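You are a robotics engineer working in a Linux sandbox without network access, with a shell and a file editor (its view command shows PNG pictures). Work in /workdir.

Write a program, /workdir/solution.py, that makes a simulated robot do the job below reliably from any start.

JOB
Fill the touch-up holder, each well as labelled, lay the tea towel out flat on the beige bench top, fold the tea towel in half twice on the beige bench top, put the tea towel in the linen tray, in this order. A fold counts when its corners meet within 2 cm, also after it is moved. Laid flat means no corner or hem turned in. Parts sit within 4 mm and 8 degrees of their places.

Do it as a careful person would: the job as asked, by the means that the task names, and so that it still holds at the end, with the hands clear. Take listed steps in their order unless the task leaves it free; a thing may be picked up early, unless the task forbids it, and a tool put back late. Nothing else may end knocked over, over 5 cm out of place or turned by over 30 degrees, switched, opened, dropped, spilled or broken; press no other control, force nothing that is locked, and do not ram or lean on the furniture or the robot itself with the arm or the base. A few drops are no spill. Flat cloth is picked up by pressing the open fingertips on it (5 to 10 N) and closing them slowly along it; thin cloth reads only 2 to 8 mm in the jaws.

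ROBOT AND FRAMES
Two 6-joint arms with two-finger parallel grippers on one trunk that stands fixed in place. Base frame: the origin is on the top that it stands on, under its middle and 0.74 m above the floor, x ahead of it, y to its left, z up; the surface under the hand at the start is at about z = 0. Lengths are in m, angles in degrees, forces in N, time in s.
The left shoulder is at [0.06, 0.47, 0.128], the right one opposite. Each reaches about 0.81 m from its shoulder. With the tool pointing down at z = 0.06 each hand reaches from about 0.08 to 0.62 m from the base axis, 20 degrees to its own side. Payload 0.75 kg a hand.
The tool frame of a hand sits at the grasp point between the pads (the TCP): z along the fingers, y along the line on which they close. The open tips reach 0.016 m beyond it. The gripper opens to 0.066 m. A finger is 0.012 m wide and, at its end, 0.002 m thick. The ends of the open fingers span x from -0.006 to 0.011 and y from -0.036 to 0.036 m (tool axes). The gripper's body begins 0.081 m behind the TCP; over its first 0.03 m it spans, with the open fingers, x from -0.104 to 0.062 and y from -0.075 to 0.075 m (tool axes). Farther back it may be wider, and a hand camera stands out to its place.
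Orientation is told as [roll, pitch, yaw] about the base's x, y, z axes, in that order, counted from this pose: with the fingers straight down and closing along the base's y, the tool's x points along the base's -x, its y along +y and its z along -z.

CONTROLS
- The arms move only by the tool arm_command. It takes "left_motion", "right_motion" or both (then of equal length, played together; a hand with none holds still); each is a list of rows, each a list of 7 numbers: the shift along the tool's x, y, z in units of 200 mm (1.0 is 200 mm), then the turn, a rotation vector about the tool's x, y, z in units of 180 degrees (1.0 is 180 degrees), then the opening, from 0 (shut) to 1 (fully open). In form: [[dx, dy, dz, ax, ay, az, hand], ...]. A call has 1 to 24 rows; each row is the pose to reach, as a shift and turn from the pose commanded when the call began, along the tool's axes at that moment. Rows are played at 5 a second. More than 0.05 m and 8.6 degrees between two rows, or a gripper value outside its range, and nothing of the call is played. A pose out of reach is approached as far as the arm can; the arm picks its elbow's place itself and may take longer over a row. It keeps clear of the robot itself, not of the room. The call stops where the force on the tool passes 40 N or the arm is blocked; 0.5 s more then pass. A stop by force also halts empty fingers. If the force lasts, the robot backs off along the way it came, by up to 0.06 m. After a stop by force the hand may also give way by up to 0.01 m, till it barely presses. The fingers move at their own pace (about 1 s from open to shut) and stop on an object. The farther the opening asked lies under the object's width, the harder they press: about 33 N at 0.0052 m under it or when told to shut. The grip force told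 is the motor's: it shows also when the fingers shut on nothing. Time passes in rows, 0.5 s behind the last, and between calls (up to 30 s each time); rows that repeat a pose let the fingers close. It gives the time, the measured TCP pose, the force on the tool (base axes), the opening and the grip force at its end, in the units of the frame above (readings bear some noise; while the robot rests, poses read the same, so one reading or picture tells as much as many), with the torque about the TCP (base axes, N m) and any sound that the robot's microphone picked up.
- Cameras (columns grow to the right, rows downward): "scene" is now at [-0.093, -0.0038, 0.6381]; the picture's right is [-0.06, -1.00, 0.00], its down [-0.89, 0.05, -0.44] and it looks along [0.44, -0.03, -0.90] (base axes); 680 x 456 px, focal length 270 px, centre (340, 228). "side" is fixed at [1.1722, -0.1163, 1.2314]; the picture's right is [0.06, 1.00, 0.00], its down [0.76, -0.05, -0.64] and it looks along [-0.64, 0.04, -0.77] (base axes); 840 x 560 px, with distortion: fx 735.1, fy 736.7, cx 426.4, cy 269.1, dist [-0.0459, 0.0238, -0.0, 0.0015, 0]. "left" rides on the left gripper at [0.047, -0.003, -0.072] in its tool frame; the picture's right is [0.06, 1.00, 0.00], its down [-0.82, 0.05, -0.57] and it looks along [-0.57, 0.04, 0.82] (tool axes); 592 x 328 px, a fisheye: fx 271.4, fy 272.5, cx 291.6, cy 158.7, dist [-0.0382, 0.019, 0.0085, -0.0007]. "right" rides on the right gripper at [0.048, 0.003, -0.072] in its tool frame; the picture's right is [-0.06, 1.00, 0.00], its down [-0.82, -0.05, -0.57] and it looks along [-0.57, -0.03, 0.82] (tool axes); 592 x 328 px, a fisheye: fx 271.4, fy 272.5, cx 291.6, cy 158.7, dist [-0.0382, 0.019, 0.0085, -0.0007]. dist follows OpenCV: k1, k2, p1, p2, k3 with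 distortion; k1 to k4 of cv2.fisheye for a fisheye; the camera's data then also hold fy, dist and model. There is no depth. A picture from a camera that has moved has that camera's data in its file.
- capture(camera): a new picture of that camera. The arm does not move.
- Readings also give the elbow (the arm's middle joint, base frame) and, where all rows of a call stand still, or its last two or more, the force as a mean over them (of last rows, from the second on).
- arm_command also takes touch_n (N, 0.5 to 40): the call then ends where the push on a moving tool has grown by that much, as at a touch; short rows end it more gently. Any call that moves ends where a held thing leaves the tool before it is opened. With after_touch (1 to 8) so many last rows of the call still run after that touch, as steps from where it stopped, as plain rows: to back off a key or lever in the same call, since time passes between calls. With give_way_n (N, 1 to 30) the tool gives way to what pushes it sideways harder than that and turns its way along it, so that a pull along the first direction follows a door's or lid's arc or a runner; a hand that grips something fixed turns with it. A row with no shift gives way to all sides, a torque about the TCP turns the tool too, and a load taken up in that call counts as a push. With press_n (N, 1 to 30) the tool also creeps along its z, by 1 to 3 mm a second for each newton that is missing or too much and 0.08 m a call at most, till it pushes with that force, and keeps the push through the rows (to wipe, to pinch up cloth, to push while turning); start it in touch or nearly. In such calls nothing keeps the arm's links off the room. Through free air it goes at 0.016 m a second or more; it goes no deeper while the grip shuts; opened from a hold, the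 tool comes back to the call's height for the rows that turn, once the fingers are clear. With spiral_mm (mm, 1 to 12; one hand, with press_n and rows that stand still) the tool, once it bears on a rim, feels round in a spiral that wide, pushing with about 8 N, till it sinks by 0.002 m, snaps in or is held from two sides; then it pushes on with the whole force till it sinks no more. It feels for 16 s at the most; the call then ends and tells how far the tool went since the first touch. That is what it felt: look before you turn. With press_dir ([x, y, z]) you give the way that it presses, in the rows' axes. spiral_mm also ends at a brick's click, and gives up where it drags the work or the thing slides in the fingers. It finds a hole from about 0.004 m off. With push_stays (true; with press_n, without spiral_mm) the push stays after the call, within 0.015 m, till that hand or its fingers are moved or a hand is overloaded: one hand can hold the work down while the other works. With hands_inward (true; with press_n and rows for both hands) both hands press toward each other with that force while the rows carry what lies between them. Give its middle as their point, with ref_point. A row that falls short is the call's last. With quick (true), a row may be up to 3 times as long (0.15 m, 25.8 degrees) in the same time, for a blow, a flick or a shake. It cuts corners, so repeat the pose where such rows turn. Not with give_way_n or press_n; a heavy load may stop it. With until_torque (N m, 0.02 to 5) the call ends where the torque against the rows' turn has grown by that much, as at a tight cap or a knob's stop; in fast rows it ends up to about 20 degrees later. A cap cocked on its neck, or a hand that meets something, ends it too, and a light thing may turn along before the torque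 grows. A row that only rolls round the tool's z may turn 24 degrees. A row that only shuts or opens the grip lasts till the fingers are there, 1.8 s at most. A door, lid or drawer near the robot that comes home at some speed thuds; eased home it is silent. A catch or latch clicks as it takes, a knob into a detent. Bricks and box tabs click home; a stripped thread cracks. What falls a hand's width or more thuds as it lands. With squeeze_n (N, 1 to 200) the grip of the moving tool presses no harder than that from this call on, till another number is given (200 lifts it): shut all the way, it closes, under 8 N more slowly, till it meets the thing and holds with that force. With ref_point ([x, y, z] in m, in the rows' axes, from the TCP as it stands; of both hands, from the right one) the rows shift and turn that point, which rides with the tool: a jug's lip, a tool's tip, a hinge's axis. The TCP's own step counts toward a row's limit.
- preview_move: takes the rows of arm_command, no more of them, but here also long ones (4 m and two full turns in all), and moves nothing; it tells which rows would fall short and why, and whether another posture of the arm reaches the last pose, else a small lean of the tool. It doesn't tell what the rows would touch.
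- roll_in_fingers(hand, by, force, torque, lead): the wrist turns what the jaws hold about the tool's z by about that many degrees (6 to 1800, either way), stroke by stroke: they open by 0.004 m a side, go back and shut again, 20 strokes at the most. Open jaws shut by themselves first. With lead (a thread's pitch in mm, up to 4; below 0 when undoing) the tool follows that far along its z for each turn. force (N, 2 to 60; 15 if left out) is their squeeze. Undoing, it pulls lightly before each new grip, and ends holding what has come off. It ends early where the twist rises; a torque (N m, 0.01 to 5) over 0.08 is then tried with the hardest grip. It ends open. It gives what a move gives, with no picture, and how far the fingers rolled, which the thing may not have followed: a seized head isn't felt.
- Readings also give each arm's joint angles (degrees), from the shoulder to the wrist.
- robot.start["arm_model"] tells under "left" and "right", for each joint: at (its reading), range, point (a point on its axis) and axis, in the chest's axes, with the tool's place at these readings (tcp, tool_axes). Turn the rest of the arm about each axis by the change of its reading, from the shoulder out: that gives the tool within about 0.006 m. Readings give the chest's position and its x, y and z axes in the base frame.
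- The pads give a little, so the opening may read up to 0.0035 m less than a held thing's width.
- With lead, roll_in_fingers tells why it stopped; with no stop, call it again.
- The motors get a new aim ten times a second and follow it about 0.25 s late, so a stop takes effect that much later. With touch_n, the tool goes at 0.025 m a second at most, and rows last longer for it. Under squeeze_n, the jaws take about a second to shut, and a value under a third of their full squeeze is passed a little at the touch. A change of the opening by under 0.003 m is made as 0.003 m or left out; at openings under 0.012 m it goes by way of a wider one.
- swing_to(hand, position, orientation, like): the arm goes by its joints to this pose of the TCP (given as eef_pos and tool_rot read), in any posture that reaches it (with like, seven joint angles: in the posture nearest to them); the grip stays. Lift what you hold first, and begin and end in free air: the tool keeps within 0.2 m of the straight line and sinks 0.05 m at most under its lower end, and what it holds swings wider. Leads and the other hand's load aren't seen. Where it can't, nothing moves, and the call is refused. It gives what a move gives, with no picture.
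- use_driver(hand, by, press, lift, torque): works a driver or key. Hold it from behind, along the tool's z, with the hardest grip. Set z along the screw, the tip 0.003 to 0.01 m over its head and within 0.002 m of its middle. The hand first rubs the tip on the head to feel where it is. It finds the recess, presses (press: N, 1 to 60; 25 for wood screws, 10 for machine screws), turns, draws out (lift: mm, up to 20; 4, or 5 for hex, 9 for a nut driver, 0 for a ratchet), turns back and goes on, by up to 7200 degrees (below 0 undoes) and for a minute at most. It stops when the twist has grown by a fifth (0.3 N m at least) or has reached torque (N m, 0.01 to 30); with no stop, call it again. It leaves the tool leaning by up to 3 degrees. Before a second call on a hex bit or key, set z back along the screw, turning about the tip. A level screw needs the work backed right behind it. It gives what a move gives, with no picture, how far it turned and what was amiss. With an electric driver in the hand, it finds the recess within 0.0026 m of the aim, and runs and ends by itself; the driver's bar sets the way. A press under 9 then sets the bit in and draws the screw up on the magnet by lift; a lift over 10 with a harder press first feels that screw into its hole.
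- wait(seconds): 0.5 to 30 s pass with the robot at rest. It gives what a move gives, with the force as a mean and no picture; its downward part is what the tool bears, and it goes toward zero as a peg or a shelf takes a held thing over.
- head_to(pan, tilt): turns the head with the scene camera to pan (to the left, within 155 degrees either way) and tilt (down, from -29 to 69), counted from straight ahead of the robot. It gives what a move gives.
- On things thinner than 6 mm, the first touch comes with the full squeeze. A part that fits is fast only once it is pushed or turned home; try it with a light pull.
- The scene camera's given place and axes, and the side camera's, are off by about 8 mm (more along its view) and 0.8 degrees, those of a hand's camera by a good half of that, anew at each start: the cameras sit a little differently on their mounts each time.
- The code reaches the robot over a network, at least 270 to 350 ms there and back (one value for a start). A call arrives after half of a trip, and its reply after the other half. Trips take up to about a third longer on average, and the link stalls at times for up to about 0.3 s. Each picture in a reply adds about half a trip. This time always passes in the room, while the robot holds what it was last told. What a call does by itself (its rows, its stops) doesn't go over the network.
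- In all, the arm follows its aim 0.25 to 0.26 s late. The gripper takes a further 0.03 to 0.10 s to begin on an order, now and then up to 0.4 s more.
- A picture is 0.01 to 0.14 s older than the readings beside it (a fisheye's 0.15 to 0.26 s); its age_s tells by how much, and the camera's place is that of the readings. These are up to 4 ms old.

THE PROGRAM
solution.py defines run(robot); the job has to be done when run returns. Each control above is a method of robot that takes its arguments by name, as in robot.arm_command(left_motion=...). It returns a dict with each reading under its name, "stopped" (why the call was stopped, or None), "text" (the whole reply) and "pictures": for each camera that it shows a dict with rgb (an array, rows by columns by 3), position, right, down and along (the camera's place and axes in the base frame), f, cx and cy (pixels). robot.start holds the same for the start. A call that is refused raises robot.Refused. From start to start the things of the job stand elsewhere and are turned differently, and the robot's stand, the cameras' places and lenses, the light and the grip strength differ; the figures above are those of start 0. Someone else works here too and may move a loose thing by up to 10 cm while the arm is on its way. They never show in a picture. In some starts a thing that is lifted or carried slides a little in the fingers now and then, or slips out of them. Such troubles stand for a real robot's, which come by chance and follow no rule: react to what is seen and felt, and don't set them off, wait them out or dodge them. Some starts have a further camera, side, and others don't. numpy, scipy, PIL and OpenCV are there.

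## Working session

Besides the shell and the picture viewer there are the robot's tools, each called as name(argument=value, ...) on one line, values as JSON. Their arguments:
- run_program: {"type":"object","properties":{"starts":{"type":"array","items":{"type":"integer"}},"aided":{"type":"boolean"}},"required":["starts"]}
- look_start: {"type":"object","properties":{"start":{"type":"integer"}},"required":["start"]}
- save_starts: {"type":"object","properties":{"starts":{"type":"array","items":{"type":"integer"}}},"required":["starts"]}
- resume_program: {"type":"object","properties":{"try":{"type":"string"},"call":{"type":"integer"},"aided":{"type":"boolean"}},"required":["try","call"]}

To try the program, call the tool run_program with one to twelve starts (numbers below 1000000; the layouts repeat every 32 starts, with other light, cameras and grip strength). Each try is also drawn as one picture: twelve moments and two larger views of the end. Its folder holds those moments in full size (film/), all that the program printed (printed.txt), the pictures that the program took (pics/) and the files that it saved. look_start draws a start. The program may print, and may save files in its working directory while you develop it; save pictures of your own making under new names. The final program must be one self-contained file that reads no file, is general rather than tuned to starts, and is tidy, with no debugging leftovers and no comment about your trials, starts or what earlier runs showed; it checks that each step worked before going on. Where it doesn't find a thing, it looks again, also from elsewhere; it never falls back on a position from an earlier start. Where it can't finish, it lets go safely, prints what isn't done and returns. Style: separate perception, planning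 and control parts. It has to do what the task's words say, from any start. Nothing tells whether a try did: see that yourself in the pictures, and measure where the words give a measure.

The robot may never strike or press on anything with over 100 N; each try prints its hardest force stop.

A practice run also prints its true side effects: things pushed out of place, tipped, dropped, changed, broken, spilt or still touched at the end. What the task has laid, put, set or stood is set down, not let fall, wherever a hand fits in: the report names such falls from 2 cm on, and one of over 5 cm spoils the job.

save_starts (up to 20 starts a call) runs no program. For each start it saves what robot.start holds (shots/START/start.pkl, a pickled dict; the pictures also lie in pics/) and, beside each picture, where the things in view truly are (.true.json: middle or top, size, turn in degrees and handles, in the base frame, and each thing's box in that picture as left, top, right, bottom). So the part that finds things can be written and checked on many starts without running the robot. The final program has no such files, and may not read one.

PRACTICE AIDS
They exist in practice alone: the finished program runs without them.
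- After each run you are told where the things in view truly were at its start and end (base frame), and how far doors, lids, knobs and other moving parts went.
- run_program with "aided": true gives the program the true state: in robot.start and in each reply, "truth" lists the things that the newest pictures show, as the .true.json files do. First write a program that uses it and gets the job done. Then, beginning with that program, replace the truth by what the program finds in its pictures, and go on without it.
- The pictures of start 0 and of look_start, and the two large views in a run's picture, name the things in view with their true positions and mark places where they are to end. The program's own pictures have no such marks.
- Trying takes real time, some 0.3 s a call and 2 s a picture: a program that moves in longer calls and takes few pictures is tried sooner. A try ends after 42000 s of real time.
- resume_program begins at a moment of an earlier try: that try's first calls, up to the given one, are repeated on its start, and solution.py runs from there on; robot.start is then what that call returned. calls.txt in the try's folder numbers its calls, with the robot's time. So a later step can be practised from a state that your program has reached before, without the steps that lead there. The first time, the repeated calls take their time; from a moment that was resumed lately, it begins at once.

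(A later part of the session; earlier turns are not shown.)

```bash
cd /workdir; sed -n 264,300p src/52_towel.py; cat src/31_plan_towel.py
```

```text
    def open_up(self, arm):
        """Passes the towel that a hand holds to and fro by its lowest corner, and lays it down by a diagonal."""
        hands = self.hands
        self.lays, self.took_far = 0, False
        hands.park(self.rig.other(arm))
        for diagonal in (0.43, 0.385, 0.375, 0.36, 0.34):
            span = self.take_lowest(arm)
            hands.carry_pair(plan_spread(hands.room, hands.both(), span - 0.015), speed=0.2, rest=2)
            side_shot(self.rig, 'spread')  # dev
            if span > diagonal or self.rig.other(arm).gap < SHUT_GAP:
                self.draw_onto_bench(np.array([0.19, hands.room.lane + 0.02]))
                return hands.let_go(self.rig.arms)
            self.drop_end(arm)
            arm = self.rig.other(arm)
        raise Trouble("no two opposite corners of the towel were found")

    def first_tip(self, cloth):
        """A hand and a tip that sticks out of the heap toward the robot; another one each time."""
        middle = cloth.points.mean(axis=0)
        options = []
        for tip in sorted(cloth.tips(), key=lambda tip: 0.3 * tip.p[0] - length(tip.p - middle)):
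            arms = sorted(self.rig.arms, key=lambda arm: length(tip.p - arm.kinematics.shoulder[:2]))
            options += itertools.islice(((arm, tip) for arm in arms
                                         if self.pinch_pose(arm, tip, self.EAR_PINCHES[0], False)), 1)
        if not options:
            raise Trouble("no corner of the towel is within reach")
        self.openings += 1
        return options[(self.openings - 1) % len(options) % 3]

    def take_lowest(self, holder):
        """Lets the towel hang from one hand and takes its lowest corner with the other; returns the length between."""
        hands, taker = self.hands, self.rig.other(holder)
        hands.carry({holder: plan_hoist(hands.hand(holder))}, speed=0.2)
        for _ in range(4):
            dangle = self.watch.dangle(taker, holder.tip)
            hands.check_carried([holder], None)


# ======================================================================================
# Planning: where the hands go with the towel
# ======================================================================================

Hand = namedtuple("Hand", "kinematics pose")
LEAST_ROOM = 0.008
HOVER = 0.035
OVERHANG = 0.04


class Room(Obstacles):
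    """The filled holder, the tray and the robot's stand; lane is the y of the free way between holder and tray."""

    def __init__(self, arms, holder, tray, far_edge):
        super().__init__(arms, holder, {kind: seat_in(holder, kind) for kind in KINDS})
        self.tray, self.far_edge = tray, far_edge
        self.holder_edge = holder_parts(holder)[0][:, 1].min()
        self.lane = (self.holder_edge + tray_parts(tray)[0][:, 1].max()) / 2 - 0.005

    def clearance(self, points):
        local = (points - self.tray.p) @ self.tray.R
        from_rim = np.abs((np.abs(local[:, :2]) - TRAY_HALF).max(axis=1)) - 0.002
        from_tray = np.hypot(np.maximum(from_rim, 0), np.maximum(local[:, 2] - TRAY_HEIGHT, 0))
        return min(super().clearance(points), from_tray.min())

    def in_tray(self, points, inset=0.0):
        local = (at(points, 0.0) - self.tray.p) @ self.tray.R
        return (np.abs(local[..., :2]) < TRAY_HALF - inset).all(axis=-1)

    def for_hand(self, kinematics, pose, gap):
        """The clearance of a hand from the obstacles, of its body from the bench and of its arm from the post."""
        return min(self.clearance(placed(pose, hand_skin(round(gap, 3)))),
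                   placed(pose, np.vstack(hand_parts()))[:, 2].min(),
                   length(link_points(kinematics, pose)[:, :2]).min() - POST_RADIUS - 0.04)

    def for_route(self, kinematics, route, gap=0.0, margin=0.05):
        """The least clearance along a route; below zero where the arm cannot follow it."""
        if any(kinematics.margin(pose) < margin for pose in route):
            return -1.0
        if np.abs(np.diff([kinematics.inverse(pose)[5] for pose in route])).max(initial=0.0) > np.pi:
            return -1.0
        return min(self.for_hand(kinematics, pose, gap) for pose in route)


def link_points(kinematics, pose):
    elbow, wrist, _ = kinematics.links(kinematics.inverse(pose))
    return np.vstack([np.linspace(kinematics.shoulder, elbow, 6), np.linspace(elbow, wrist, 7)])


@functools.lru_cache(maxsize=1)
def hand_tree():
    return cKDTree(hand_skin(0.04))


def apart(a, b):
    """How far two hands and their arms are from each other, up to a few centimetres."""
    def from_hand(points, hand, reach):
        return min(hand_tree().query((points - hand.pose.p) @ hand.pose.R, distance_upper_bound=reach)[0].min(), reach)

    links_a, links_b = link_points(*a), link_points(*b)
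    return min(from_hand(placed(a.pose, hand_skin(0.04)[::3]), b, 0.06),
               from_hand(links_a, b, 0.11) - 0.05, from_hand(links_b, a, 0.11) - 0.05,
               length(links_a[:, None] - links_b).min() - 0.10)


def reaching(kinematics, tip, R):
    """The pose with the fingertips at a point, leaning outward from orientation R as little as the reach allows."""
    axis = at(-left_of(direction(kinematics.azimuth(tip))), 0.0)
    poses = [tool_at(tip, R)]
    for lean in np.arange(0.03, 1.9, 0.03):
        if kinematics.margin(poses[-1]) > 0.13:
            return poses[-1]
        poses.append(tool_at(tip, turn(axis * lean) @ R))
    return max(poses, key=kinematics.margin)


def in_steps(poses, step=0.04):
    """The way from the first pose through the others, in short steps."""
    steps = []
    for a, b in zip(poses, poses[1:]):
        count = int(max(length(b.p - a.p) / step, length(turn_between(a.R, b.R)) / 0.25)) + 1
        steps += [blend(a, b, t) for t in np.arange(1, count + 1) / count]
    return steps


def plan_transfer(room, hand, goal, gap, other):
    """A route for an empty hand over the cloth and the obstacles, clear of the other hand."""
    kinematics, start = hand

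    def lifted(pose, height):
        return reaching(kinematics, at(tip_of(pose), max(height, tip_of(pose)[2])), pose.R)

    def over(height, detour):
        top, end = lifted(start, height), lifted(moved(goal, at(unit(goal.p - other.pose.p) * detour, 0.0)), height)
        first, last = kinematics.inverse(top), kinematics.inverse(end)
        return [kinematics.forward(joints) for joints in np.linspace(first, last, 9)] + [blend(end, goal, 0.5), goal]

    def clearance(route):
        return min(0.035, *(room.for_hand(kinematics, pose, gap) for pose in route[1:-2]),
                   *(apart(Hand(kinematics, pose), other) + 0.01 for pose in route[1:]))

    if length((goal.p - start.p)[:2]) < 0.06 and length(turn_between(start.R, goal.R)) < 0.5:
        return [raised(start, max(start.p[2], min(goal.p[2], start.p[2] + 0.03))), goal]
    best = None
    for height, detour in itertools.product((0.11, 0.15, 0.20), (0.0, 0.04, 0.08)):
        route = over(height, detour)
        free = clearance(route)
        if best is None or free > best[0] + 0.003:
            best = (free, route)
        if free >= 0.035:
            break
    if best[0] < 0.02: log('   tight transfer %.3f' % best[0])  # dev
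    return best[1]


def pinch_poses(kinematics, room, spot, across, gap, slack=0):
    """Poses with both fingertips at the height of a spot, closing along a direction give or take some degrees.

    They come with their costs, the cheapest first.
    """
    azimuth = kinematics.azimuth(spot)
    options = []
    for skew, flip, lean in itertools.product(range(-slack, slack + 1, 15), (-90, 90), range(-35, 36, 5)):
        yaw = heading(across) + np.radians(skew + flip)
        cost = np.radians(1.5 * abs(skew) + abs(lean)) + 0.05 * abs(wrap(yaw - azimuth))
        options.append((cost, tool_at(spot, pointing_down(yaw, np.radians(lean)))))
    for cost, pose in sorted(options, key=lambda option: option[0]):
        if room.for_route(kinematics, [pose, moved(pose, 0.06 * UP)], gap, margin=0.11) > LEAST_ROOM:
            yield cost, pose


def plan_pinch(kinematics, room, spot, across, gap, slack=0, other=None):
    """The best pose for a pinch, or None."""
    poses = (pose for _, pose in pinch_poses(kinematics, room, spot, across, gap, slack))
    return next((pose for pose in poses if other is None or apart(Hand(kinematics, pose), other) > 0.015), None)


def plan_look(kinematics, room, point, yaw, distance):
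    """A pose from which the hand camera sees a point from above, at about this yaw or half a turn from it; or None."""
    azimuth = kinematics.azimuth(point)
    yaws = sorted((yaw, yaw + np.pi), key=lambda each: abs(wrap(each - azimuth)) - 0.9 * (each == yaw))
    poses = (looking_at(point, pointing_down(each, lean, azimuth), distance)
             for each in yaws for lean in np.arange(0.0, 1.1, 0.04))
    return next((pose for pose in poses if room.for_route(kinematics, [pose], FULL_GAP, margin=0.08) > 0.02), None)


def holding_route(hand, tips, turned=0.0):
    """Upright poses that take the fingertips through some points while the hand's yaw changes by an angle."""
    kinematics, start = hand
    corners = np.vstack([tip_of(start), tips])
    points = np.vstack([np.linspace(a, b, 4)[1:] for a, b in zip(corners, corners[1:])])
    first, last = kinematics.azimuth(corners[0]), kinematics.azimuth(corners[-1])
    roll = wrap(yaw_of(start.R) - first)
    rolls = np.linspace(roll, np.clip(roll + turned - wrap(last - first), -2.6, 2.6), len(points) + 1)[1:]
    return [reaching(kinematics, point, pointing_down(kinematics.azimuth(point) + roll))
            for point, roll in zip(points, rolls)]


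def plan_hoist(hand):
    """A route that raises the fingertips so high that the other hand fits under the hanging towel."""
    kinematics, start = hand
    low, top = tip_of(start), np.array([0.225, -0.11 * kinematics.mirror, 0.68])
    first, last = kinematics.azimuth(low), kinematics.azimuth(top)
    tips = [low + 0.06 * UP, (low + top) / 2 + 0.04 * UP, top]
    return holding_route(hand, tips, wrap(last - first) - wrap(yaw_of(start.R) - first))


def level_pose(kinematics, point, before=0.0, aside=0.0, dip=0.0):
    """A pose with the fingers about level and the camera under them, at a point or some way before it."""
    R = pointing_down(np.radians(105) * kinematics.mirror, np.pi / 2 - dip)
    return Pose(point + aside * kinematics.mirror * R[:, 1] - at(before * unit(R[:2, 2]), 0.0), R)


def plan_level_look(kinematics, room, point, aside):
    """A pose for a view toward a point from its own height, or from as much higher as the obstacles ask for."""
    poses = [level_pose(kinematics, point + rise * UP, 0.15, aside, dip=0.14) for rise in np.arange(0, 0.07, 0.005)]
    return next((pose for pose in poses if room.clearance(placed(pose, hand_skin(FULL_GAP))) > 0.035), poses[-1])


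def plan_spread(room, hands, span):
    """Routes that bring two holding hands side by side, a span apart and leaning toward each other."""
    routes = []
    for (kinematics, start), side in zip(hands, (1, -1)):
        tip = np.array([0.33, room.lane + side * span / 2, 0.37])
        goal = reaching(kinematics, tip, pointing_down(-side * np.pi / 2, np.interp(span, (0.2, 0.4), (0.8, 0.3))))
        joints = np.linspace(kinematics.inverse(start), kinematics.inverse(goal), 13)[1:]
        tips = np.linspace(tip_of(start), tip, 13)[1:]
        routes.append([tool_at(point, kinematics.forward(q).R) for point, q in zip(tips, joints)])
    return routes


def pair_routes(hands, middles, shares=None):
    """Routes for the left and the right hand on which their middle goes through some points.

    By the given share of the way at each point, the line between them is turned to run along y.
    """
    line = tip_of(hands[0].pose) - tip_of(hands[1].pose)
    turned = 0.0 if shares is None else wrap(np.pi / 2 - heading(line))
    shares = np.zeros(len(middles)) if shares is None else np.array(shares)
    halves = at(direction(heading(line) + turned * shares) * length(line[:2]) / 2, 0.0)
    return [holding_route(hand, np.array(middles) + side * halves, turned) for hand, side in zip(hands, (1, -1))]


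def plan_hem_lift(room, hands, far):
    """Routes that raise a held hem till the towel hangs free: a far hem close to the robot, a near one far from it."""
    middle = (tip_of(hands[0].pose) + tip_of(hands[1].pose))[:2] / 2
    shares, heights = np.array([0.15, 0.4, 0.8, 1.0]), np.array([0.08, 0.17, 0.28, 0.335])
    options = [pair_routes(hands, at(middle + shares[:, None] * ([x, room.lane] - middle), heights), [0.1, 0.4, 0.9, 1])
               for x in ((0.125, 0.145, 0.17) if far else (0.4,))]
    return next((routes for routes in options if pair_clearance(room, hands, routes) > 0.02), options[-1])


def pair_clearance(room, hands, routes):
    return min(room.for_route(hand.kinematics, route[-2:]) for hand, route in zip(hands, routes))


def plan_lay_away(room, hands):
    """Poses for two hands that lay the hanging towel out away from the robot.

    They sink slowly at first, so that its lower corners slide on the bench and are not turned under.
    """
    first = np.mean([tip_of(hand.pose)[0] for hand in hands])
    course = [(first, 0.262), (0.26, 0.2), (0.36, 0.145), (0.43, 0.09), (0.48, 0.052), (0.5, 0.038)]
    return [route[2::3] for route in pair_routes(hands, [(x, room.lane, z) for x, z in course])]


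def plan_overhang(room, hands):
    """Routes that take the hanging towel out beyond the bench's far edge."""
    return pair_routes(hands, [(room.far_edge + OVERHANG, room.lane, 0.335)])


def plan_draw(room, hands, end):
    """Poses for two hands that let the towel down beyond the far edge and draw it back over that edge.

    The edge combs it flat. They stop short of the right arm's foot.
    """
    options = []
    for shift in np.arange(5)[:, None] * [0.015, 0.01]:
        last = end + shift
        middles = [(room.far_edge + OVERHANG, room.lane, 0.2), (room.far_edge + OVERHANG, room.lane, 0.1),
                   (room.far_edge - 0.06, room.lane, 0.075), (0.38, room.lane, 0.07), at(last + [0.06, 0], 0.055),
                   at(last, 0.038)]
        routes = [route[2::3] for route in pair_routes(hands, middles)]
        options.append((min(pair_clearance(room, hands, routes), 0.014) - 0.02 * shift[0], routes))
    return max(options, key=lambda option: option[0])[1]


RELEASE_GAP = 0.05
Release = namedtuple("Release", "leant shifts")


def plan_release(room, hand, outward):
    """How a hand leans to point a held corner outward, opens away from its lower finger, and strokes on outward."""
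    kinematics, start = hand
    leans = (42, 34, 26, 18)
    leans = DEV.get('leans', leans)  # dev
    for lean, stroke in itertools.product(leans, (0.025, 0.0)):
        R = pointing_down(yaw_of(start.R), np.radians(lean), heading(outward))
        leant = tool_at(tip_of(start), reaching(kinematics, tip_of(start) + at(0.03 * outward, 0.015), R).R)
        opened = np.sign(leant.R[:2, 1] @ outward) * leant.R[:, 1] * RELEASE_GAP / 2
        shifts = [opened, opened + at(stroke * outward, 0.0)]
        route = [start, leant] + [moved(leant, shift) for shift in shifts]
        if room.for_route(kinematics, route, RELEASE_GAP) > LEAST_ROOM:
            log('  release lean', lean, stroke)  # dev
            return Release(leant, shifts)
    log('  release upright')  # dev
    return Release(start, [0.01 * UP] * 2)


Fold = namedtuple("Fold", "hang inset gap gathered press lead off_line tolerance least_gaps tilts")
FIRST_FOLD = Fold(hang=0.127, inset=0.016, gap=0.050, gathered=0.0, press=7, lead=0.0, off_line=0.0045,
                  tolerance=0.0025, least_gaps=(0.001, 0.001), tilts=(45,))
SECOND_FOLD = Fold(hang=0.197, inset=0.0115, gap=0.054, gathered=0.022, press=9, lead=0.012, off_line=0.003,
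                   tolerance=0.003, least_gaps=(0.0029, 0.001), tilts=(22, 16, 10))
FoldPlan = namedtuple("FoldPlan", "ends pinches base lift overhang lay")


def edge_frame(xy, z, way, tilt=0.0):
    """The frame of a held edge that travels along a way, with the hands leaning ahead of it."""
    return Pose(at(xy, z), about_z(heading(way)) @ about_y(tilt))


def fold_frames(room, fold, end, far_tilt, last_tilt):
    """Frames for a fold's edge: where the cloth hangs free, out beyond the bench's far edge, down, and back."""
    beyond, high = room.far_edge + OVERHANG - 0.01, fold.hang + 0.045
    course = [(0.46, high, 22), (beyond, high, far_tilt), (beyond, 0.08, far_tilt - 14), (beyond - 0.11, 0.072, 22)]
    course += [(0.35, 0.07, 15)] * (fold is FIRST_FOLD)
    course += [(end[0] + before, z, last_tilt) for before, z in ((0.06, 0.055), (0.015, 0.024), (0.0, 0.014))]
    return [edge_frame((x, end[1]), z, (-1.0, 0.0), np.radians(tilt)) for x, z, tilt in course]


def fold_ends(room, fold):
    """Places where a fold's edge may be laid down: in the lane if it is long, or else between the two arms."""
    if fold is FIRST_FOLD:
        nearest = 0.21 + 0.5 * max(-0.07 - room.lane, 0.0)
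        return box((nearest, nearest + 0.025), (room.lane, room.lane + 0.015))
    return box((room.far_edge - fold.hang - 0.04,), min(-0.015, room.holder_edge - 0.17) + np.array([0, 0.012, -0.015]))


def plan_fold(arms, room, fold, ends):
    """How both hands pinch a fold's line near its ends (left, right), lift it and lay it down; None if they cannot."""
    line, middle = unit(ends[0] - ends[1]), ends.mean(axis=0)
    base = edge_frame(middle, 0.001, left_of(line))
    spots = at(ends + fold.inset * np.array([-line, line]), 0.001)
    options = [list(pinch_poses(kinematics, room, spot, left_of(line), fold.gap))
               for kinematics, spot in zip(arms, spots)]
    for end, last_tilt, far_tilt in itertools.product(fold_ends(room, fold), fold.tilts, (54, 60, 48, 66, 42)):
        hanging, *lay = fold_frames(room, fold, end, far_tilt, last_tilt)
        free = Pose(np.array([middle[0], (middle[1] + end[1]) / 2, fold.hang + 0.075]), blend(base, hanging, 0.3).R)
        lift = [raised(base, 0.03), free, hanging]
        frames = [base] + in_steps([base] + lift + lay, 0.08)
        routes = []
        for kinematics, poses in zip(arms, options):
            own = ((cost, [compose(frame, relative(base, pose)) for frame in frames]) for cost, pose in poses)
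            routes.append([(cost, route) for cost, route in own if room.for_route(kinematics, route) > LEAST_ROOM])
        for (_, left), (_, right) in sorted(itertools.product(*routes), key=lambda pair: pair[0][0] + pair[1][0]):
            if all(apart(Hand(arms[0], a), Hand(arms[1], b)) > 0.02 for a, b in zip(left, right)):
                log('   fold plan', far_tilt, last_tilt, end, [np.degrees([np.arccos(min(-g.R[2, 2], 1)), yaw_of(g.R)]).round() for g in (left[0], right[0])], 'room', [round(room.for_route(k, r[3:-3]), 3) for k, r in zip(arms, (left, right))], [round(room.for_route(k, r), 3) for k, r in zip(arms, (left, right))], 'margin', [round(min(map(k.margin, r)), 2) for k, r in zip(arms, (left, right))])  # dev
                return FoldPlan(ends, (left[0], right[0]), base, in_steps(lift), in_steps([hanging, lay[0]]),
                                in_steps(lay, 0.06))
    return None


def place_for_second_fold(room):
    """Where the once-folded towel lies best: along x, and far enough from the holder for the left hand to lean."""
    return flat_pose((0.31, min(-0.02, room.holder_edge - 0.21)), np.pi)


def plan_slide(kinematics, now, goal, contact, stretch=0.0):
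    """Poses for shut fingers that rest on a point of a flat piece and take it along from one pose to another."""
    frames = [now] + in_steps([now, goal], 0.05)
    points = [placed(frame, at(contact * scale, 0.003))
              for scale, frame in zip(np.linspace(1, 1 + stretch, len(frames)), frames)]
    turned = np.linspace(0, turn_between(now.R, goal.R)[2], len(frames))
    first, last = kinematics.azimuth(points[0]), kinematics.azimuth(points[-1])
    yaw = first + wrap(last - first - turned[-1]) / 2
    return [reaching(kinematics, point, pointing_down(yaw + angle)) for point, angle in zip(points, turned)]


SCOOP_GAP = 0.04
SCOOP_TILT = np.radians(45)
Scoop = namedtuple("Scoop", "before under shut")


def plan_scoop(kinematics, room, nose, outward):
    """How the lower finger slides on the bench under a fold's edge and the upper one shuts on it; or None."""
    yaw = min((heading(outward) + side * np.pi / 2 for side in (-1, 1)),
              key=lambda yaw: abs(wrap(yaw - kinematics.azimuth(nose))))
    R = pointing_down(yaw, SCOOP_TILT, heading(-outward))
    to_lower_tip = -np.sign(R[2, 1]) * R[:, 1] * SCOOP_GAP / 2
    before, under = (tool_at(at(nose + ahead * outward, 0.0) - to_lower_tip, R) for ahead in (0.02, -0.022))
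    fits = room.for_route(kinematics, [moved(before, 0.06 * UP), before, under], SCOOP_GAP, margin=0.1) > 0.012
    return Scoop(before, under, moved(under, to_lower_tip)) if fits else None


def plan_carry(hand, tray, outward):
    """Routes that lift a scooped packet, take it beyond the tray's far rim, and lay it in over that rim."""
    kinematics, start = hand
    nose, hang, way = tip_of(start)[:2], SECOND_FOLD.hang, -tray.R[:2, 0]
    hold = relative(edge_frame(nose, tip_of(start)[2], outward, SCOOP_TILT), start)
    rim = tray.p[:2] - TRAY_HALF[0] * way

    def pose(xy, z, way):
        poses = [compose(edge_frame(xy, z, way, tilt), hold) for tilt in np.radians(np.arange(22, 61, 4))]
        return next((pose for pose in poses if kinematics.margin(moved(pose, 0.02 * UP)) > 0.1), poses[-1])

    high = hang + 0.075
    lift = [moved(start, 0.025 * UP)] + [pose(nose - back * outward, z, outward)
                                         for back, z in ((0.03, 0.12), (0.09, hang), (0.11, high))]
    course = [(-0.045, hang + 0.012), (0.02, hang + 0.012), (0.055, hang - 0.003), (0.085, hang - 0.038),
              (0.107, hang - 0.072), (0.14, hang - 0.095), (0.2, 0.056), (TRAY_HALF[0] + 0.088, 0.022)]
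    return lift, pose(rim - 0.045 * way, high, way), [pose(rim + inside * way, z, way) for inside, z in course]
```

```bash
cd /workdir; cat src/41_control_cloth.py; cat dev/rel.py
```

```text
# ======================================================================================
# Control: touching, pinching and laying cloth
# ======================================================================================

EMPTY_GAP = 0.0009
SHUT_GAP = 0.00025


class Dangling(Trouble):
    """The towel has come to hang from one hand."""

    def __init__(self, why, arm):
        super().__init__(why)
        self.arm = arm


class ClothHands:
    """The moves of the two hands on cloth."""

    def __init__(self, rig):
        self.rig, self.room = rig, None
        self.deep_holds, self.have_held = set(), set()

    @staticmethod
    def hand(arm):
        return Hand(arm.kinematics, arm.aim)

    def both(self):
        return [self.hand(arm) for arm in self.rig.arms]

    def go_to(self, arm, goal, gap):
        """Takes an empty hand to a pose: over the bench if it points down, or else by its joints."""
        if max(arm.aim.R[2, 2], goal.R[2, 2]) > -0.35:
            route = arc(arm.kinematics, arm.aim, goal, 10)
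        else:
            route = plan_transfer(self.room, self.hand(arm), goal, max(gap, arm.gap), self.hand(self.rig.other(arm)))
        stopped = self.rig.move(arm, *route, gap=gap, rest=2)
        self.rig.regain_command(arm)
        if stopped:
            raise Trouble(f"the {arm.side} arm was stopped on its way")

    def park(self, *arms):
        for arm in sorted(arms, key=lambda arm: arm.kinematics.mirror * arm.tip[1]):
            goal = parking_pose(arm.kinematics)
            if self.room and length(arm.aim.p - goal.p) > 0.03:
                self.go_to(arm, goal, FULL_GAP)

    def clear_away(self):
        """Parks both hands, after feeling that the towel does not cling to those that have held it."""
        arms = [arm for arm in self.rig.arms if arm in self.have_held]
        if arms:
            self.rise(arms, max(0.12 - min(tip_of(arm.aim)[2] for arm in arms), 0.01))
            self.rig.grip(arms, 0.0)
            self.rig.grip(arms, 0.0, rows=2)
            log('  CLING', [arm.gap for arm in arms])  # dev
        for arm in arms:
            if arm.gap > 2 * SHUT_GAP:
                raise Dangling("the towel clings to a finger", arm)
            self.have_held.remove(arm)
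        self.park(*self.rig.arms)

    def rise(self, arms, height):
        self.rig.travel({arm: [moved(arm.aim, height * UP)] for arm in arms}, speed=0.1, rest=1)
        for arm in arms:
            self.rig.regain_command(arm)

    # Taking hold

    def touch(self, arm, goal):
        """Comes down from over the goal till the fingertips bear."""
        self.rig.home_in(arm, moved(goal, 0.018 * UP), speed=0.05)
        self.rig.home_in(arm, moved(goal, -0.012 * UP), touch_n=5)

    def press(self, arm, force, tilt=0.0):
        """Presses the fingertips down, after tilting the line between them by an angle; the push stays."""
        goal = pivoted(arm.command, tip_of(arm.command), np.append(np.zeros(3), tilt * self.tilt_axis(arm.command)))
        self.rig.play({arm: [goal] * 3}, {arm: [arm.told_gap] * 3}, press_n=force, press_dir=arm.down, push_stays=True)

    @staticmethod
    def tilt_axis(pose):
        return unit(np.cross(pose.R[:, 1], UP))

    def level(self, arm, force):
        """Presses, and tilts the hand till both fingertips bear about alike."""
        step, limits, nudge = 0.0, {}, np.radians(0.35)
        hist = []  # dev
        for attempt in range(7):
            self.press(arm, force, step)
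            tilt = np.arcsin(arm.pose.R[2, 1])
            lopsided = -(arm.torque @ self.tilt_axis(arm.pose)) / max(arm.force[2], 3.0) / (arm.gap / 2)
            hist.append('%.2f/%.2f/%.0f' % (np.degrees(tilt), lopsided, arm.force[2]))  # dev
            side, step = np.sign(lopsided), 0.0
            if abs(lopsided) < 0.5:
                if arm.force[2] <= 0.5 * force:
                    continue
                if abs(tilt) < 0.02:
                    break
            limits[side] = tilt
            if len(limits) == 2:
                step = -side * np.clip(np.ptp(list(limits.values())) / 2, 0.002, 0.008)
            else:
                step = -side * max(tilt * side + 0.5 * nudge, nudge * (1 + 0.5 * attempt))
        log('   level', arm.side, *hist, 'at', arm.tip)  # dev

    def gather(self, arms, force, gap=0.0, lead=0.0):
        """Closes the fingers slowly to a gap while they press on the cloth, those of a second hand some way behind."""
        self.deep_holds -= set(arms)
        self.have_held |= set(arms)
        for _ in range(5):
            course = np.append(np.arange(arms[-1].gap + lead - 0.004, gap, -0.004), gap)
            gaps = {arm: np.clip(course - ahead, gap, max(arm.gap, gap)) for arm, ahead in zip(arms, (lead, 0.0))}
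            way = dict(press_dir=arms[0].down) if len(arms) == 1 else {}
            stopped = self.rig.play({arm: [arm.command] * len(course) for arm in arms}, gaps, press_n=force, **way)
            if not stopped and max(arm.gap for arm in arms) < gap + 0.01:
                return

    def shut_on_ridge(self, arms):
        """Raises the pressing fingertips till they are just clear, and shuts them on the ridge between them."""
        clear = {arm: arm.tip[2] + 0.002 for arm in arms}
        for step in [0.012] + 8 * [0.004]:
            low = [arm for arm in arms if arm.tip[2] < clear[arm]]
            if low:
                self.rig.travel({arm: [moved(arm.aim, step * UP)] for arm in low}, speed=0.06)
                log('   ease', *[((arm.tip - at(np.zeros(2), clear[arm] - 0.002)) * 1000).round(1) for arm in arms], [arm.force[2] for arm in arms])  # dev
        self.rig.grip(arms, 0.0, rows=6)
        self.rig.grip(arms, 0.0, rows=2)

    def catch(self, arm, dangle):
        """Comes up round a hanging corner and shuts the fingertips on it; backs off open if they took nothing."""
        under, around = (level_pose(arm.kinematics, point, 0.004)
                         for point in ((dangle.tip + dangle.middle) / 2 - 0.034 * UP, dangle.middle + 0.006 * UP))
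        before = moved(under, -0.1 * under.R[:, 2])
        if min(self.room.for_hand(arm.kinematics, pose, FULL_GAP) for pose in (before, under)) < 0.02:
            return False
        for goal, speed in ((before, 0.2), (under, 0.12), (around, 0.08), (around, 0.08)):
            self.rig.home_in(arm, goal, speed=speed)
        log('   catch miss', ((arm.pose.p - around.p) @ around.R * 1000).round())  # dev
        self.rig.grip([arm], 0.0)
        self.rig.grip([arm], 0.0, rows=2)
        if arm.gap < EMPTY_GAP:
            self.rig.grip([arm], FULL_GAP)
            self.rig.home_in(arm, before, speed=0.15)
            return False
        self.deep_holds.add(arm)
        self.have_held.add(arm)
        return True

    # Moving with the cloth

    def check_carried(self, arms, stopped):
        """Cloth that is held behind the fingertips may not show in their gap."""
        holding = [arm for arm in arms if arm.gap > SHUT_GAP or arm in self.deep_holds]
        if not holding:
            raise Trouble("the towel slipped out of the fingers")
        if len(holding) < len(arms):
            raise Dangling("the towel slipped out of one hand", holding[0])
        if stopped:
            raise Trouble("an arm was stopped with the towel")

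    def carry(self, routes, speed, rest=0):
        """Takes holding hands along their routes."""
        self.check_carried(routes, self.rig.travel(routes, speed=speed, rest=rest))

    def carry_pair(self, routes, speed, rest=0):
        self.carry(dict(zip(self.rig.arms, routes)), speed, rest)

    def lay(self, routes):
        """Takes holding hands through their poses one by one, making up for how far they sag."""
        for poses in zip(*routes.values()):
            sags = [np.clip(arm.aim.p[2] - arm.pose.p[2], -0.005, 0.035) for arm in routes]
            steps = {arm: [moved(pose, sag * UP)] for arm, pose, sag in zip(routes, poses, sags)}
            stopped = self.rig.travel(steps, speed=0.08)
            if stopped and max(arm.tip[2] for arm in routes) < 0.065:
                return
            self.check_carried(routes, stopped)
            log('     lay', *[(arm.tip * 1000).round() for arm in routes], 'want z %.0f' % (tip_of(poses[0])[2] * 1000), *[arm.gap for arm in routes])  # dev

    def pull_taut(self, step, longest, ease=0.002):
        """Draws the holding hands apart till the cloth holds them back, and eases off; returns their span."""
        left, right = self.rig.arms
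        lags = []
        spans = []  # dev
        while length(left.tip - right.tip) < longest and len(lags) < 25:
            outward = at(unit((left.tip - right.tip)[:2]), 0.0)
            self.carry_pair([[moved(left.aim, step * outward)], [moved(right.aim, -step * outward)]], 0.03, rest=1)
            lags.append((left.command.p - left.read.p - right.command.p + right.read.p) @ outward)
            spans.append(length(left.tip - right.tip))  # dev
            if len(lags) > 2 and lags[-1] - min(lags[1:][-5:]) > 0.9 * step:
                self.carry_pair([[moved(left.aim, -ease * outward)], [moved(right.aim, ease * outward)]], 0.03)
                break
        log('   pull', np.round(spans, 3), np.round(lags, 4) * 1000, left.gap, right.gap)  # dev
        return length(left.tip - right.tip)

    def slide(self, routes, force):
        """Sets shut fingers on the cloth at the start of their routes and drags it along."""
        for arm, route in routes.items():
            self.go_to(arm, moved(route[0], HOVER * UP), 0.0)
        for arm, route in routes.items():
            self.touch(arm, route[0])
        misses = {arm: arm.tip - tip_of(route[0]) for arm, route in routes.items()}
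        for poses in list(zip(*routes.values()))[1:]:
            steps = {arm: [moved(pose, at(misses[arm], arm.tip[2] - tip_of(pose)[2]))] for arm, pose in zip(routes, poses)}
            if self.rig.travel(steps, speed=0.06, press_n=force):
                raise Trouble("an arm was stopped while it slid the towel")
            log('   slide', *[((arm.tip - tip_of(pose)) * 1000).round() for arm, pose in zip(routes, poses)], *[arm.force for arm in routes])  # dev
        self.rise(list(routes), 0.04)

    def scoop(self, arm, scoop):
        """Slides the lower finger under a fold's edge and shuts the upper one onto it."""
        self.go_to(arm, moved(scoop.before, HOVER * UP), SCOOP_GAP)
        self.touch(arm, scoop.before)
        self.rig.grip([arm], SCOOP_GAP, rows=3, press_n=2, press_dir=arm.down)
        shares = np.arange(1, 9) / 8
        ahead = at(scoop.under.p - arm.pose.p, 0.0)
        self.rig.play({arm: [moved(arm.command, share * ahead) for share in shares]}, {arm: [SCOOP_GAP] * 8},
                      press_n=2, press_dir=arm.down)
        log('   under', ((arm.pose.p - scoop.under.p) * 1000).round(1))  # dev
        self.rig.play({arm: [moved(arm.command, share * (scoop.shut.p - scoop.under.p)) for share in shares]},
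                      {arm: SCOOP_GAP * (1 - shares)})
        self.rig.grip([arm], 0.0, rows=3)
        self.deep_holds.discard(arm)
        self.have_held.add(arm)

    # Letting go

    def let_go(self, arms):
        self.rig.grip(arms, RELEASE_GAP, rows=4)
        self.rise(arms, 0.08)

    def spill_corners(self, releases):
        """Lets go of pinched corners so that they open on the lower finger and are then stroked outward."""
        self.lay({arm: [release.leant] * 2 for arm, release in releases.items()})
        side_shot(self.rig, 'leant')  # dev
        routes = {arm: [moved(arm.aim, shift) for shift in release.shifts] for arm, release in releases.items()}
        self.rig.travel(routes, speed=0.03, gap=RELEASE_GAP)
        self.rise(list(releases), 0.06)

    def slip_off(self, arm, aside=0.0):
        """Lets go of a fold's edge that lies on the bench, and draws the fingers out of it."""
        self.rig.regain_command(arm)
        self.rig.move(arm, moved(arm.aim, 0.012 * UP), speed=0.01, gap=0.04)
        self.rig.move(arm, moved(arm.aim, aside - 0.04 * arm.aim.R[:, 2]), speed=0.04, rest=1)

    def give_up_hold(self):
        """Lowers whatever the hands still hold onto the lane, well back from the far edge, and lets go."""
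        shut = [arm for arm in self.rig.arms if arm.told_gap == 0]
        routes = {}
        self.park(*(arm for arm in self.rig.arms if shut and arm not in shut and arm.tip[2] > 0.1))
        for arm in shut:
            if arm.tip[2] > 0.06:
                self.rig.regain_command(arm)
                lane = self.room.lane
                place = (0.22, np.clip(arm.tip[1], lane - 0.19, lane + 0.18))
                routes[arm] = holding_route(self.hand(arm), [at(place, max(0.7 * arm.tip[2], 0.06)), at(place, 0.05)])
        if routes:
            self.rig.travel(routes, speed=0.12)
        if shut:
            self.rig.travel({arm: [moved(arm.aim, 0.012 * UP)] for arm in shut}, speed=0.01, gap=0.04)
        low = [arm for arm in self.rig.arms if arm.tip[2] < 0.08 or arm in shut]
        if low:
            self.rise(low, 0.05)
import sys,re,os
from util import *
rows=[]
for d in sorted(sum((glob.glob('/workdir/runs/'+a) for a in sys.argv[1:]),[])):
    if not os.path.exists(d+'/log.txt'): continue
    tips=None; laid=None; hem=False; before=None; var=''; out=[]
    for l in open(d+'/log.txt'):
        m=re.match(r'\[(\d+) (\d+)\] +(.*)',l)
        if not m: continue
        c,t,s=m.groups()
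        C=np.array(eval(re.search(r'\[\[.*\]\]',s)[0]),float) if 'TRUE [[' in s else None
        if s.startswith('hem TRUE'): hem=True
        if s.startswith('RELEASE'): var=s.split()[1]
        if s.startswith('lay ['): tips=[np.array(x.split(),float) for x in re.findall(r'\[(.*?)\]',s)]
        if s.startswith('laid TRUE') and hem: laid=C
        if s.startswith('STEP') and C is not None:
            if laid is not None:
                txt=[]
                for side,tp in zip('LR',tips):
                    i=length(laid-tp).argmin(); j={0:1,1:0,2:3,3:2}[i]; k=(i+2)%4
                    way=unit(unit((tp-laid[j])[:2])+unit((tp-tips[side=='L'])[:2]))
                    b=length(before[i]-before[j]); 
                    r=((laid[i]-tp)[:2]@way,laid[i][2]-tp[2],(C[i]-tp)[:2]@way)
                    txt.append('%s%d z%2.0f (%3.0f %3.0f)->%3.0f%s'%(side,i,tp[2],*r,'*' if r[2]<35 else ' ')); rows.append((var,tp[0]>350,side,*r))
                out.append('   %s %s %s %s | %s'%(c,var,'far ' if tp[0]>350 else 'near',*txt))
            laid=None; hem=False; before=C
    if '-q' not in sys.argv: print(d.split('/')[-1]); print('\n'.join(out))
for key in sorted({r[:3] for r in rows}):
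    v=np.array([r[3:] for r in rows if r[:3]==key]); ok=v[(v[:,1]>-24)&(v[:,1]<-4)]
    print(key,len(v),'good',(v[:,2]>=35).sum(),'| clean holds',len(ok),'good',(ok[:,2]>=35).sum())
```

```bash
cd /workdir/dev; python3 rel.py '098*' | cut -c1-120; grep -n "def lies_flat" -A22 ../src/23_see_towel.py; ls ../runs/098_start67 | grep -v "^pics" | tail -75 | tr '\n' ' '
```

```text
098_start61
   340 28 far  L2 z37 (  9  -3)-> 65  | R1 z33 ( 21  -5)-> 49 
   393 45 near L3 z46 ( -2 -21)-> 47  | R0 z42 ( -5  -4)-> 62 
098_start62
   362 28 far  L3 z37 ( 23  27)-> 56  | R0 z33 ( 16  -8)-> 45 
   408 45 near L2 z45 (-24 -43)->  5* | R1 z41 (  6 -25)-> 23*
   458 28 far  L3 z40 (  9 -39)-> 24* | R0 z32 ( 19  -4)-> 67 
   510 45 near L2 z45 ( -3  -8)-> 72  | R1 z41 (  7 -23)-> 45 
098_start63

098_start64
   346 28 far  L3 z28 ( 12  -3)-> 53  | R0 z31 ( 20  -8)-> 58 
   393 45 near L2 z46 ( 23 -40)-> 59  | R1 z43 (  1 -12)-> 48 
   442 28 far  L3 z28 ( 27  -9)-> 77  | R0 z33 (  9  -9)-> 70 
098_start65
   340 28 far  L3 z32 ( 21   6)-> 28* | R0 z33 (  8 -11)-> 50 
   390 45 near L3 z42 (  5  -9)-> 43  | R1 z41 ( -2 -20)-> 39 
   438 28 far  L3 z37 ( 32  -3)-> 60  | R0 z32 (  8 -11)-> 35*
   494 45 near L2 z44 ( 13  -7)-> 68  | R1 z41 (  4 -19)->  4*
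   547 28 far  L3 z33 ( 28  -8)-> 56  | R0 z33 (  1 -18)-> 25*
   608 45 far  L3 z36 ( 24 -13)-> 58  | R0 z37 (  0   5)-> 17*
   733 28 near L3 z44 (  4 -14)-> 39  | R1 z42 (  2 -15)-> 25*
098_start66
   358 28 far  L3 z34 (  3 -11)-> 44  | R0 z33 ( 26  -5)-> 50 
   414 45 far  L3 z36 ( 13  -2)-> 74  | R0 z39 (  5 -26)-> 69 
   465 28 near L2 z45 (  6 -20)-> 59  | R1 z42 ( 13 -10)-> 55 
098_start67
   398 28 far  L3 z37 ( 25 -14)-> 55  | R0 z32 (  6 -12)-> 33*
   452 45 near L2 z43 (  0  -8)-> 62  | R1 z43 ( -3 -19)-> -2*
   501 28 far  L3 z37 ( 21 -17)-> 66  | R0 z33 (  5   1)-> 64 
   560 45 near L2 z45 ( 13 -23)-> 60  | R1 z42 ( -2 -17)-> 15*
   605 28 far  L3 z38 ( 18 -16)-> 49  | R0 z34 (  4   0)-> 68 
   663 45 near L2 z45 ( 16 -22)-> 32* | R1 z40 ( -5 -14)-> 16*
098_start68
   351 28 near L3 z43 (  3 -13)-> 47  | R1 z40 (  2 -25)-> -7*
   405 45 near L3 z42 ( 15  22)->  6* | R1 z42 ( -5 -19)-> 45 
   451 28 far  L3 z29 (  6  -1)-> 21* | R0 z32 ( 21  -8)-> 52 
   566 45 far  L2 z35 (  7  -3)-> 66  | R1 z38 ( 19 -15)-> 65 
   613 28 near L3 z44 (  6 -12)-> 55  | R0 z42 (-10 -22)-> 51 
098_start69
   347 28 far  L3 z32 ( 15  -6)-> 50  | R0 z35 ( 18 -10)-> 56 
   393 45 near L2 z43 (-20 -42)->  7* | R1 z40 (  1 -23)-> 54 
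   452 28 far  L3 z38 ( 24  -7)-> 60  | R0 z33 ( 13 -15)-> 68 
098_start70
   355 28 far  L3 z36 (  4 -13)-> 35* | R0 z34 ( 16 -10)-> 32*
   417 45 near L2 z45 (  3 -12)-> 60  | R1 z40 (  7 -12)-> 49 
   471 28 far  L3 z40 (  6 -11)-> 49  | R0 z35 (  6  -2)-> 58 
098_start71
   332 28 far  L3 z38 ( 15 -19)-> 67  | R0 z32 ( 13 -11)-> 54 
   390 45 near L2 z44 ( -6 -22)-> 29* | R1 z40 (  4 -10)-> 47 
   436 28 far  L3 z37 ( 10 -20)-> 51  | R0 z34 (  9   1)-> 70 
098_start72

('28', False, 'L') 4 good 4 | clean holds 4 good 4
('28', False, 'R') 4 good 2 | clean holds 3 good 2
('28', True, 'L') 19 good 15 | clean holds 12 good 11
('28', True, 'R') 19 good 15 | clean holds 14 good 10
('45', False, 'L') 13 good 8 | clean holds 9 good 7
('45', False, 'R') 13 good 8 | clean holds 11 good 7
('45', True, 'L') 3 good 3 | clean holds 1 good 1
('45', True, 'R') 3 good 2 | clean holds 1 good 1
186:def lies_flat(tips):
187-    """Whether these four corners are sharp and as far apart as the towel is long and wide."""
188-    places = np.array([tip.p for tip in tips])
189-    short = np.tile(TOWEL_SIZE, 2) - length(places - np.roll(places, -1, axis=0))
190-    log('  short', (short * 1000).round(), 'angles', np.degrees([c.angle for c in tips]).round())  # dev
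191-    return (np.abs(short) < [0.026, 0.020] * 2).all() and max(tip.angle for tip in tips) < BLUNT_CORNER
192-
193-
194-class Drape:
195-    """The towel in a level view, as it hangs under a point."""
196-
197-    def __init__(self, view, top):
198-        self.eye, self.top = view.pose.p, top
199-        rays = view.rays(np.stack(np.indices(view.blocked.shape)[::-1], axis=-1))
200-        toward = np.abs(wrap(heading(rays.T).T - heading(top - self.eye))) < 0.7
201-        blue, violet = blue_tint(ndimage.gaussian_filter(view.colour, (1, 1, 0)))
202-        blue[~toward | (view.blocked > 0)] = -1.0
203-        cyan = (blue > 0.03) & (violet < 0.51)
204-        mask = (blue > -0.015) & (ndimage.distance_transform_edt(~cyan) < 28)
205-        labels, _ = ndimage.label(ndimage.distance_transform_edt(~mask) < 7)
206-        sizes = np.bincount(labels[cyan], minlength=labels.max() + 1)
207-        body = sizes[labels] >= max(sizes.max(), 300)
208-        by_finger = ndimage.binary_dilation(view.blocked, iterations=3) & (rays[..., 2] > 0.05)
v0312_hang_side.jpg v0324_drape.jpg v0326_drape.jpg v0327_hang_side.jpg v0334_caught_side.jpg v0336_spread_side.jpg v0344_laid_side.jpg v0352_survey.jpg v0354_tip_left.jpg v0364_tip_right.jpg v0380_hem_side.jpg v0387_laid_side.jpg v0390_leant_side.jpg v0398_survey.jpg v0400_corner1-1.jpg v0400_corner11.jpg v0402_corner-1-1.jpg v0402_corner-11.jpg v0406_tip_left.jpg v0416_tip_right.jpg v0433_hem_side.jpg v0441_laid_side.jpg v0444_leant_side.jpg v0452_survey.jpg v0454_corner1-1.jpg v0454_corner11.jpg v0456_corner-1-1.jpg v0456_corner-11.jpg v0460_tip_left.jpg v0470_tip_right.jpg v0483_hem_side.jpg v0490_laid_side.jpg v0493_leant_side.jpg v0501_survey.jpg v0503_corner1-1.jpg v0503_corner11.jpg v0505_corner-1-1.jpg v0505_corner-11.jpg v0509_tip_left.jpg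 v0519_tip_right.jpg v0541_hem_side.jpg v0549_laid_side.jpg v0552_leant_side.jpg v0560_survey.jpg v0562_tip_left.jpg v0572_tip_right.jpg v0587_hem_side.jpg v0594_laid_side.jpg v0597_leant_side.jpg v0605_survey.jpg v0607_corner1-1.jpg v0607_corner11.jpg v0609_corner-1-1.jpg v0609_corner-11.jpg v0613_tip_left.jpg v0627_tip_right.jpg v0644_hem_side.jpg v0652_laid_side.jpg v0655_leant_side.jpg v0663_survey.jpg v0665_tip_right.jpg v0673_tip_right.jpg v0683_drape.jpg v0685_drape.jpg v0687_drape.jpg v0688_hang_side.jpg v0695_caught_side.jpg v0697_spread_side.jpg v0703_drape.jpg v0705_drape.jpg v0707_drape.jpg v0708_hang_side.jpg v0715_caught_side.jpg v0717_spread_side.jpg v0725_laid_side.jpg 
```

```bash
cd /workdir/dev; cat > cc.py <<'E'
import sys,glob,cv2,numpy as np,re
from util import montage
ims=[]
for run in sys.argv[1].split(','):
    fs=sorted(glob.glob('/workdir/runs/%s/v*_corner*.jpg'%run))
    for f in fs:
        im=cv2.imread(f); im=cv2.resize(im,(170,170),interpolation=cv2.INTER_AREA)
        cv2.putText(im,run[-2:]+' '+f.split('/')[-1][1:-4].replace('corner',''),(2,12),0,0.4,(0,0,255),1); ims.append(im)
rows=[np.hstack((ims[i:i+8]+[np.zeros_like(ims[0])]*8)[:8]) for i in range(0,len(ims),8)]
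cv2.imwrite('/workdir/tmp/a.png',np.vstack(rows[:7]))
E
python3 cc.py 098_start65,098_start67,098_start70; grep -n "BLUNT_CORNER =" ../src/*.py
```

```text
../src/23_see_towel.py:12:SHARP_CORNER, BLUNT_CORNER = np.radians([100, 120])
```

View /workdir/tmp/a.png

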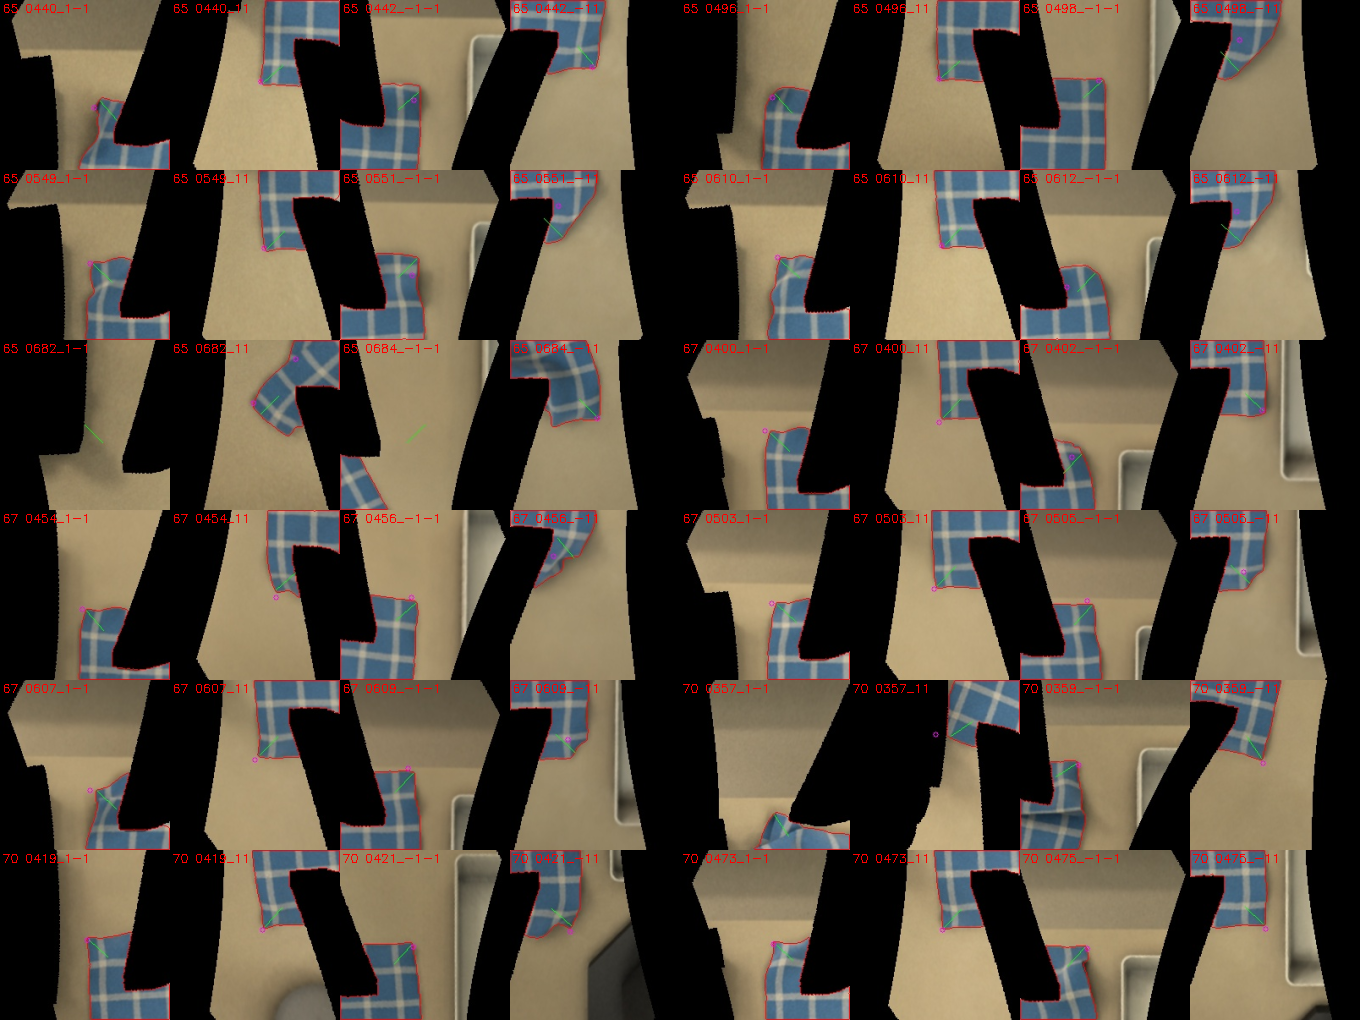

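```bash
cd /workdir/dev; ls ../runs/098_start65 | grep -E "hem_side|laid_side" | tr '\n' ' '; cat > cc2.py <<'E'
import sys,glob,cv2,numpy as np
from util import montage
ims=[]
for spec in sys.argv[3:]:
    run,names=spec.split(':')
    for n in names.split(','):
        f=glob.glob('/workdir/runs/%s/v*%s_*.jpg'%(run,n))[0]
        y0,y1,x0,x1=map(int,sys.argv[2].split(','))
        im=cv2.imread(f)[y0:y1,x0:x1]; w=1400//int(sys.argv[1]); im=cv2.resize(im,(w,int(w*im.shape[0]/im.shape[1])),interpolation=cv2.INTER_CUBIC)
        cv2.putText(im,run[-2:]+' '+f.split('/')[-1][1:-4],(2,12),0,0.45,(0,0,255),1); ims.append(im)
c=int(sys.argv[1])
rows=[np.hstack((ims[i:i+c]+[np.zeros_like(ims[0])]*c)[:c]) for i in range(0,len(ims),c)]
cv2.imwrite('/workdir/tmp/a.png',np.vstack(rows))
E
python3 cc2.py 3 130,400,130,420 098_start67:0483,0490,0493,0587,0594,0597,0541,0549,0552
```

```text
v0282_laid_side.jpg v0322_hem_side.jpg v0329_laid_side.jpg v0371_hem_side.jpg v0379_laid_side.jpg v0420_hem_side.jpg v0427_laid_side.jpg v0475_hem_side.jpg v0483_laid_side.jpg v0529_hem_side.jpg v0536_laid_side.jpg v0590_hem_side.jpg v0597_laid_side.jpg v0672_laid_side.jpg v0714_hem_side.jpg v0722_laid_side.jpg v0761_hem_side.jpg v0768_laid_side.jpg 
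```

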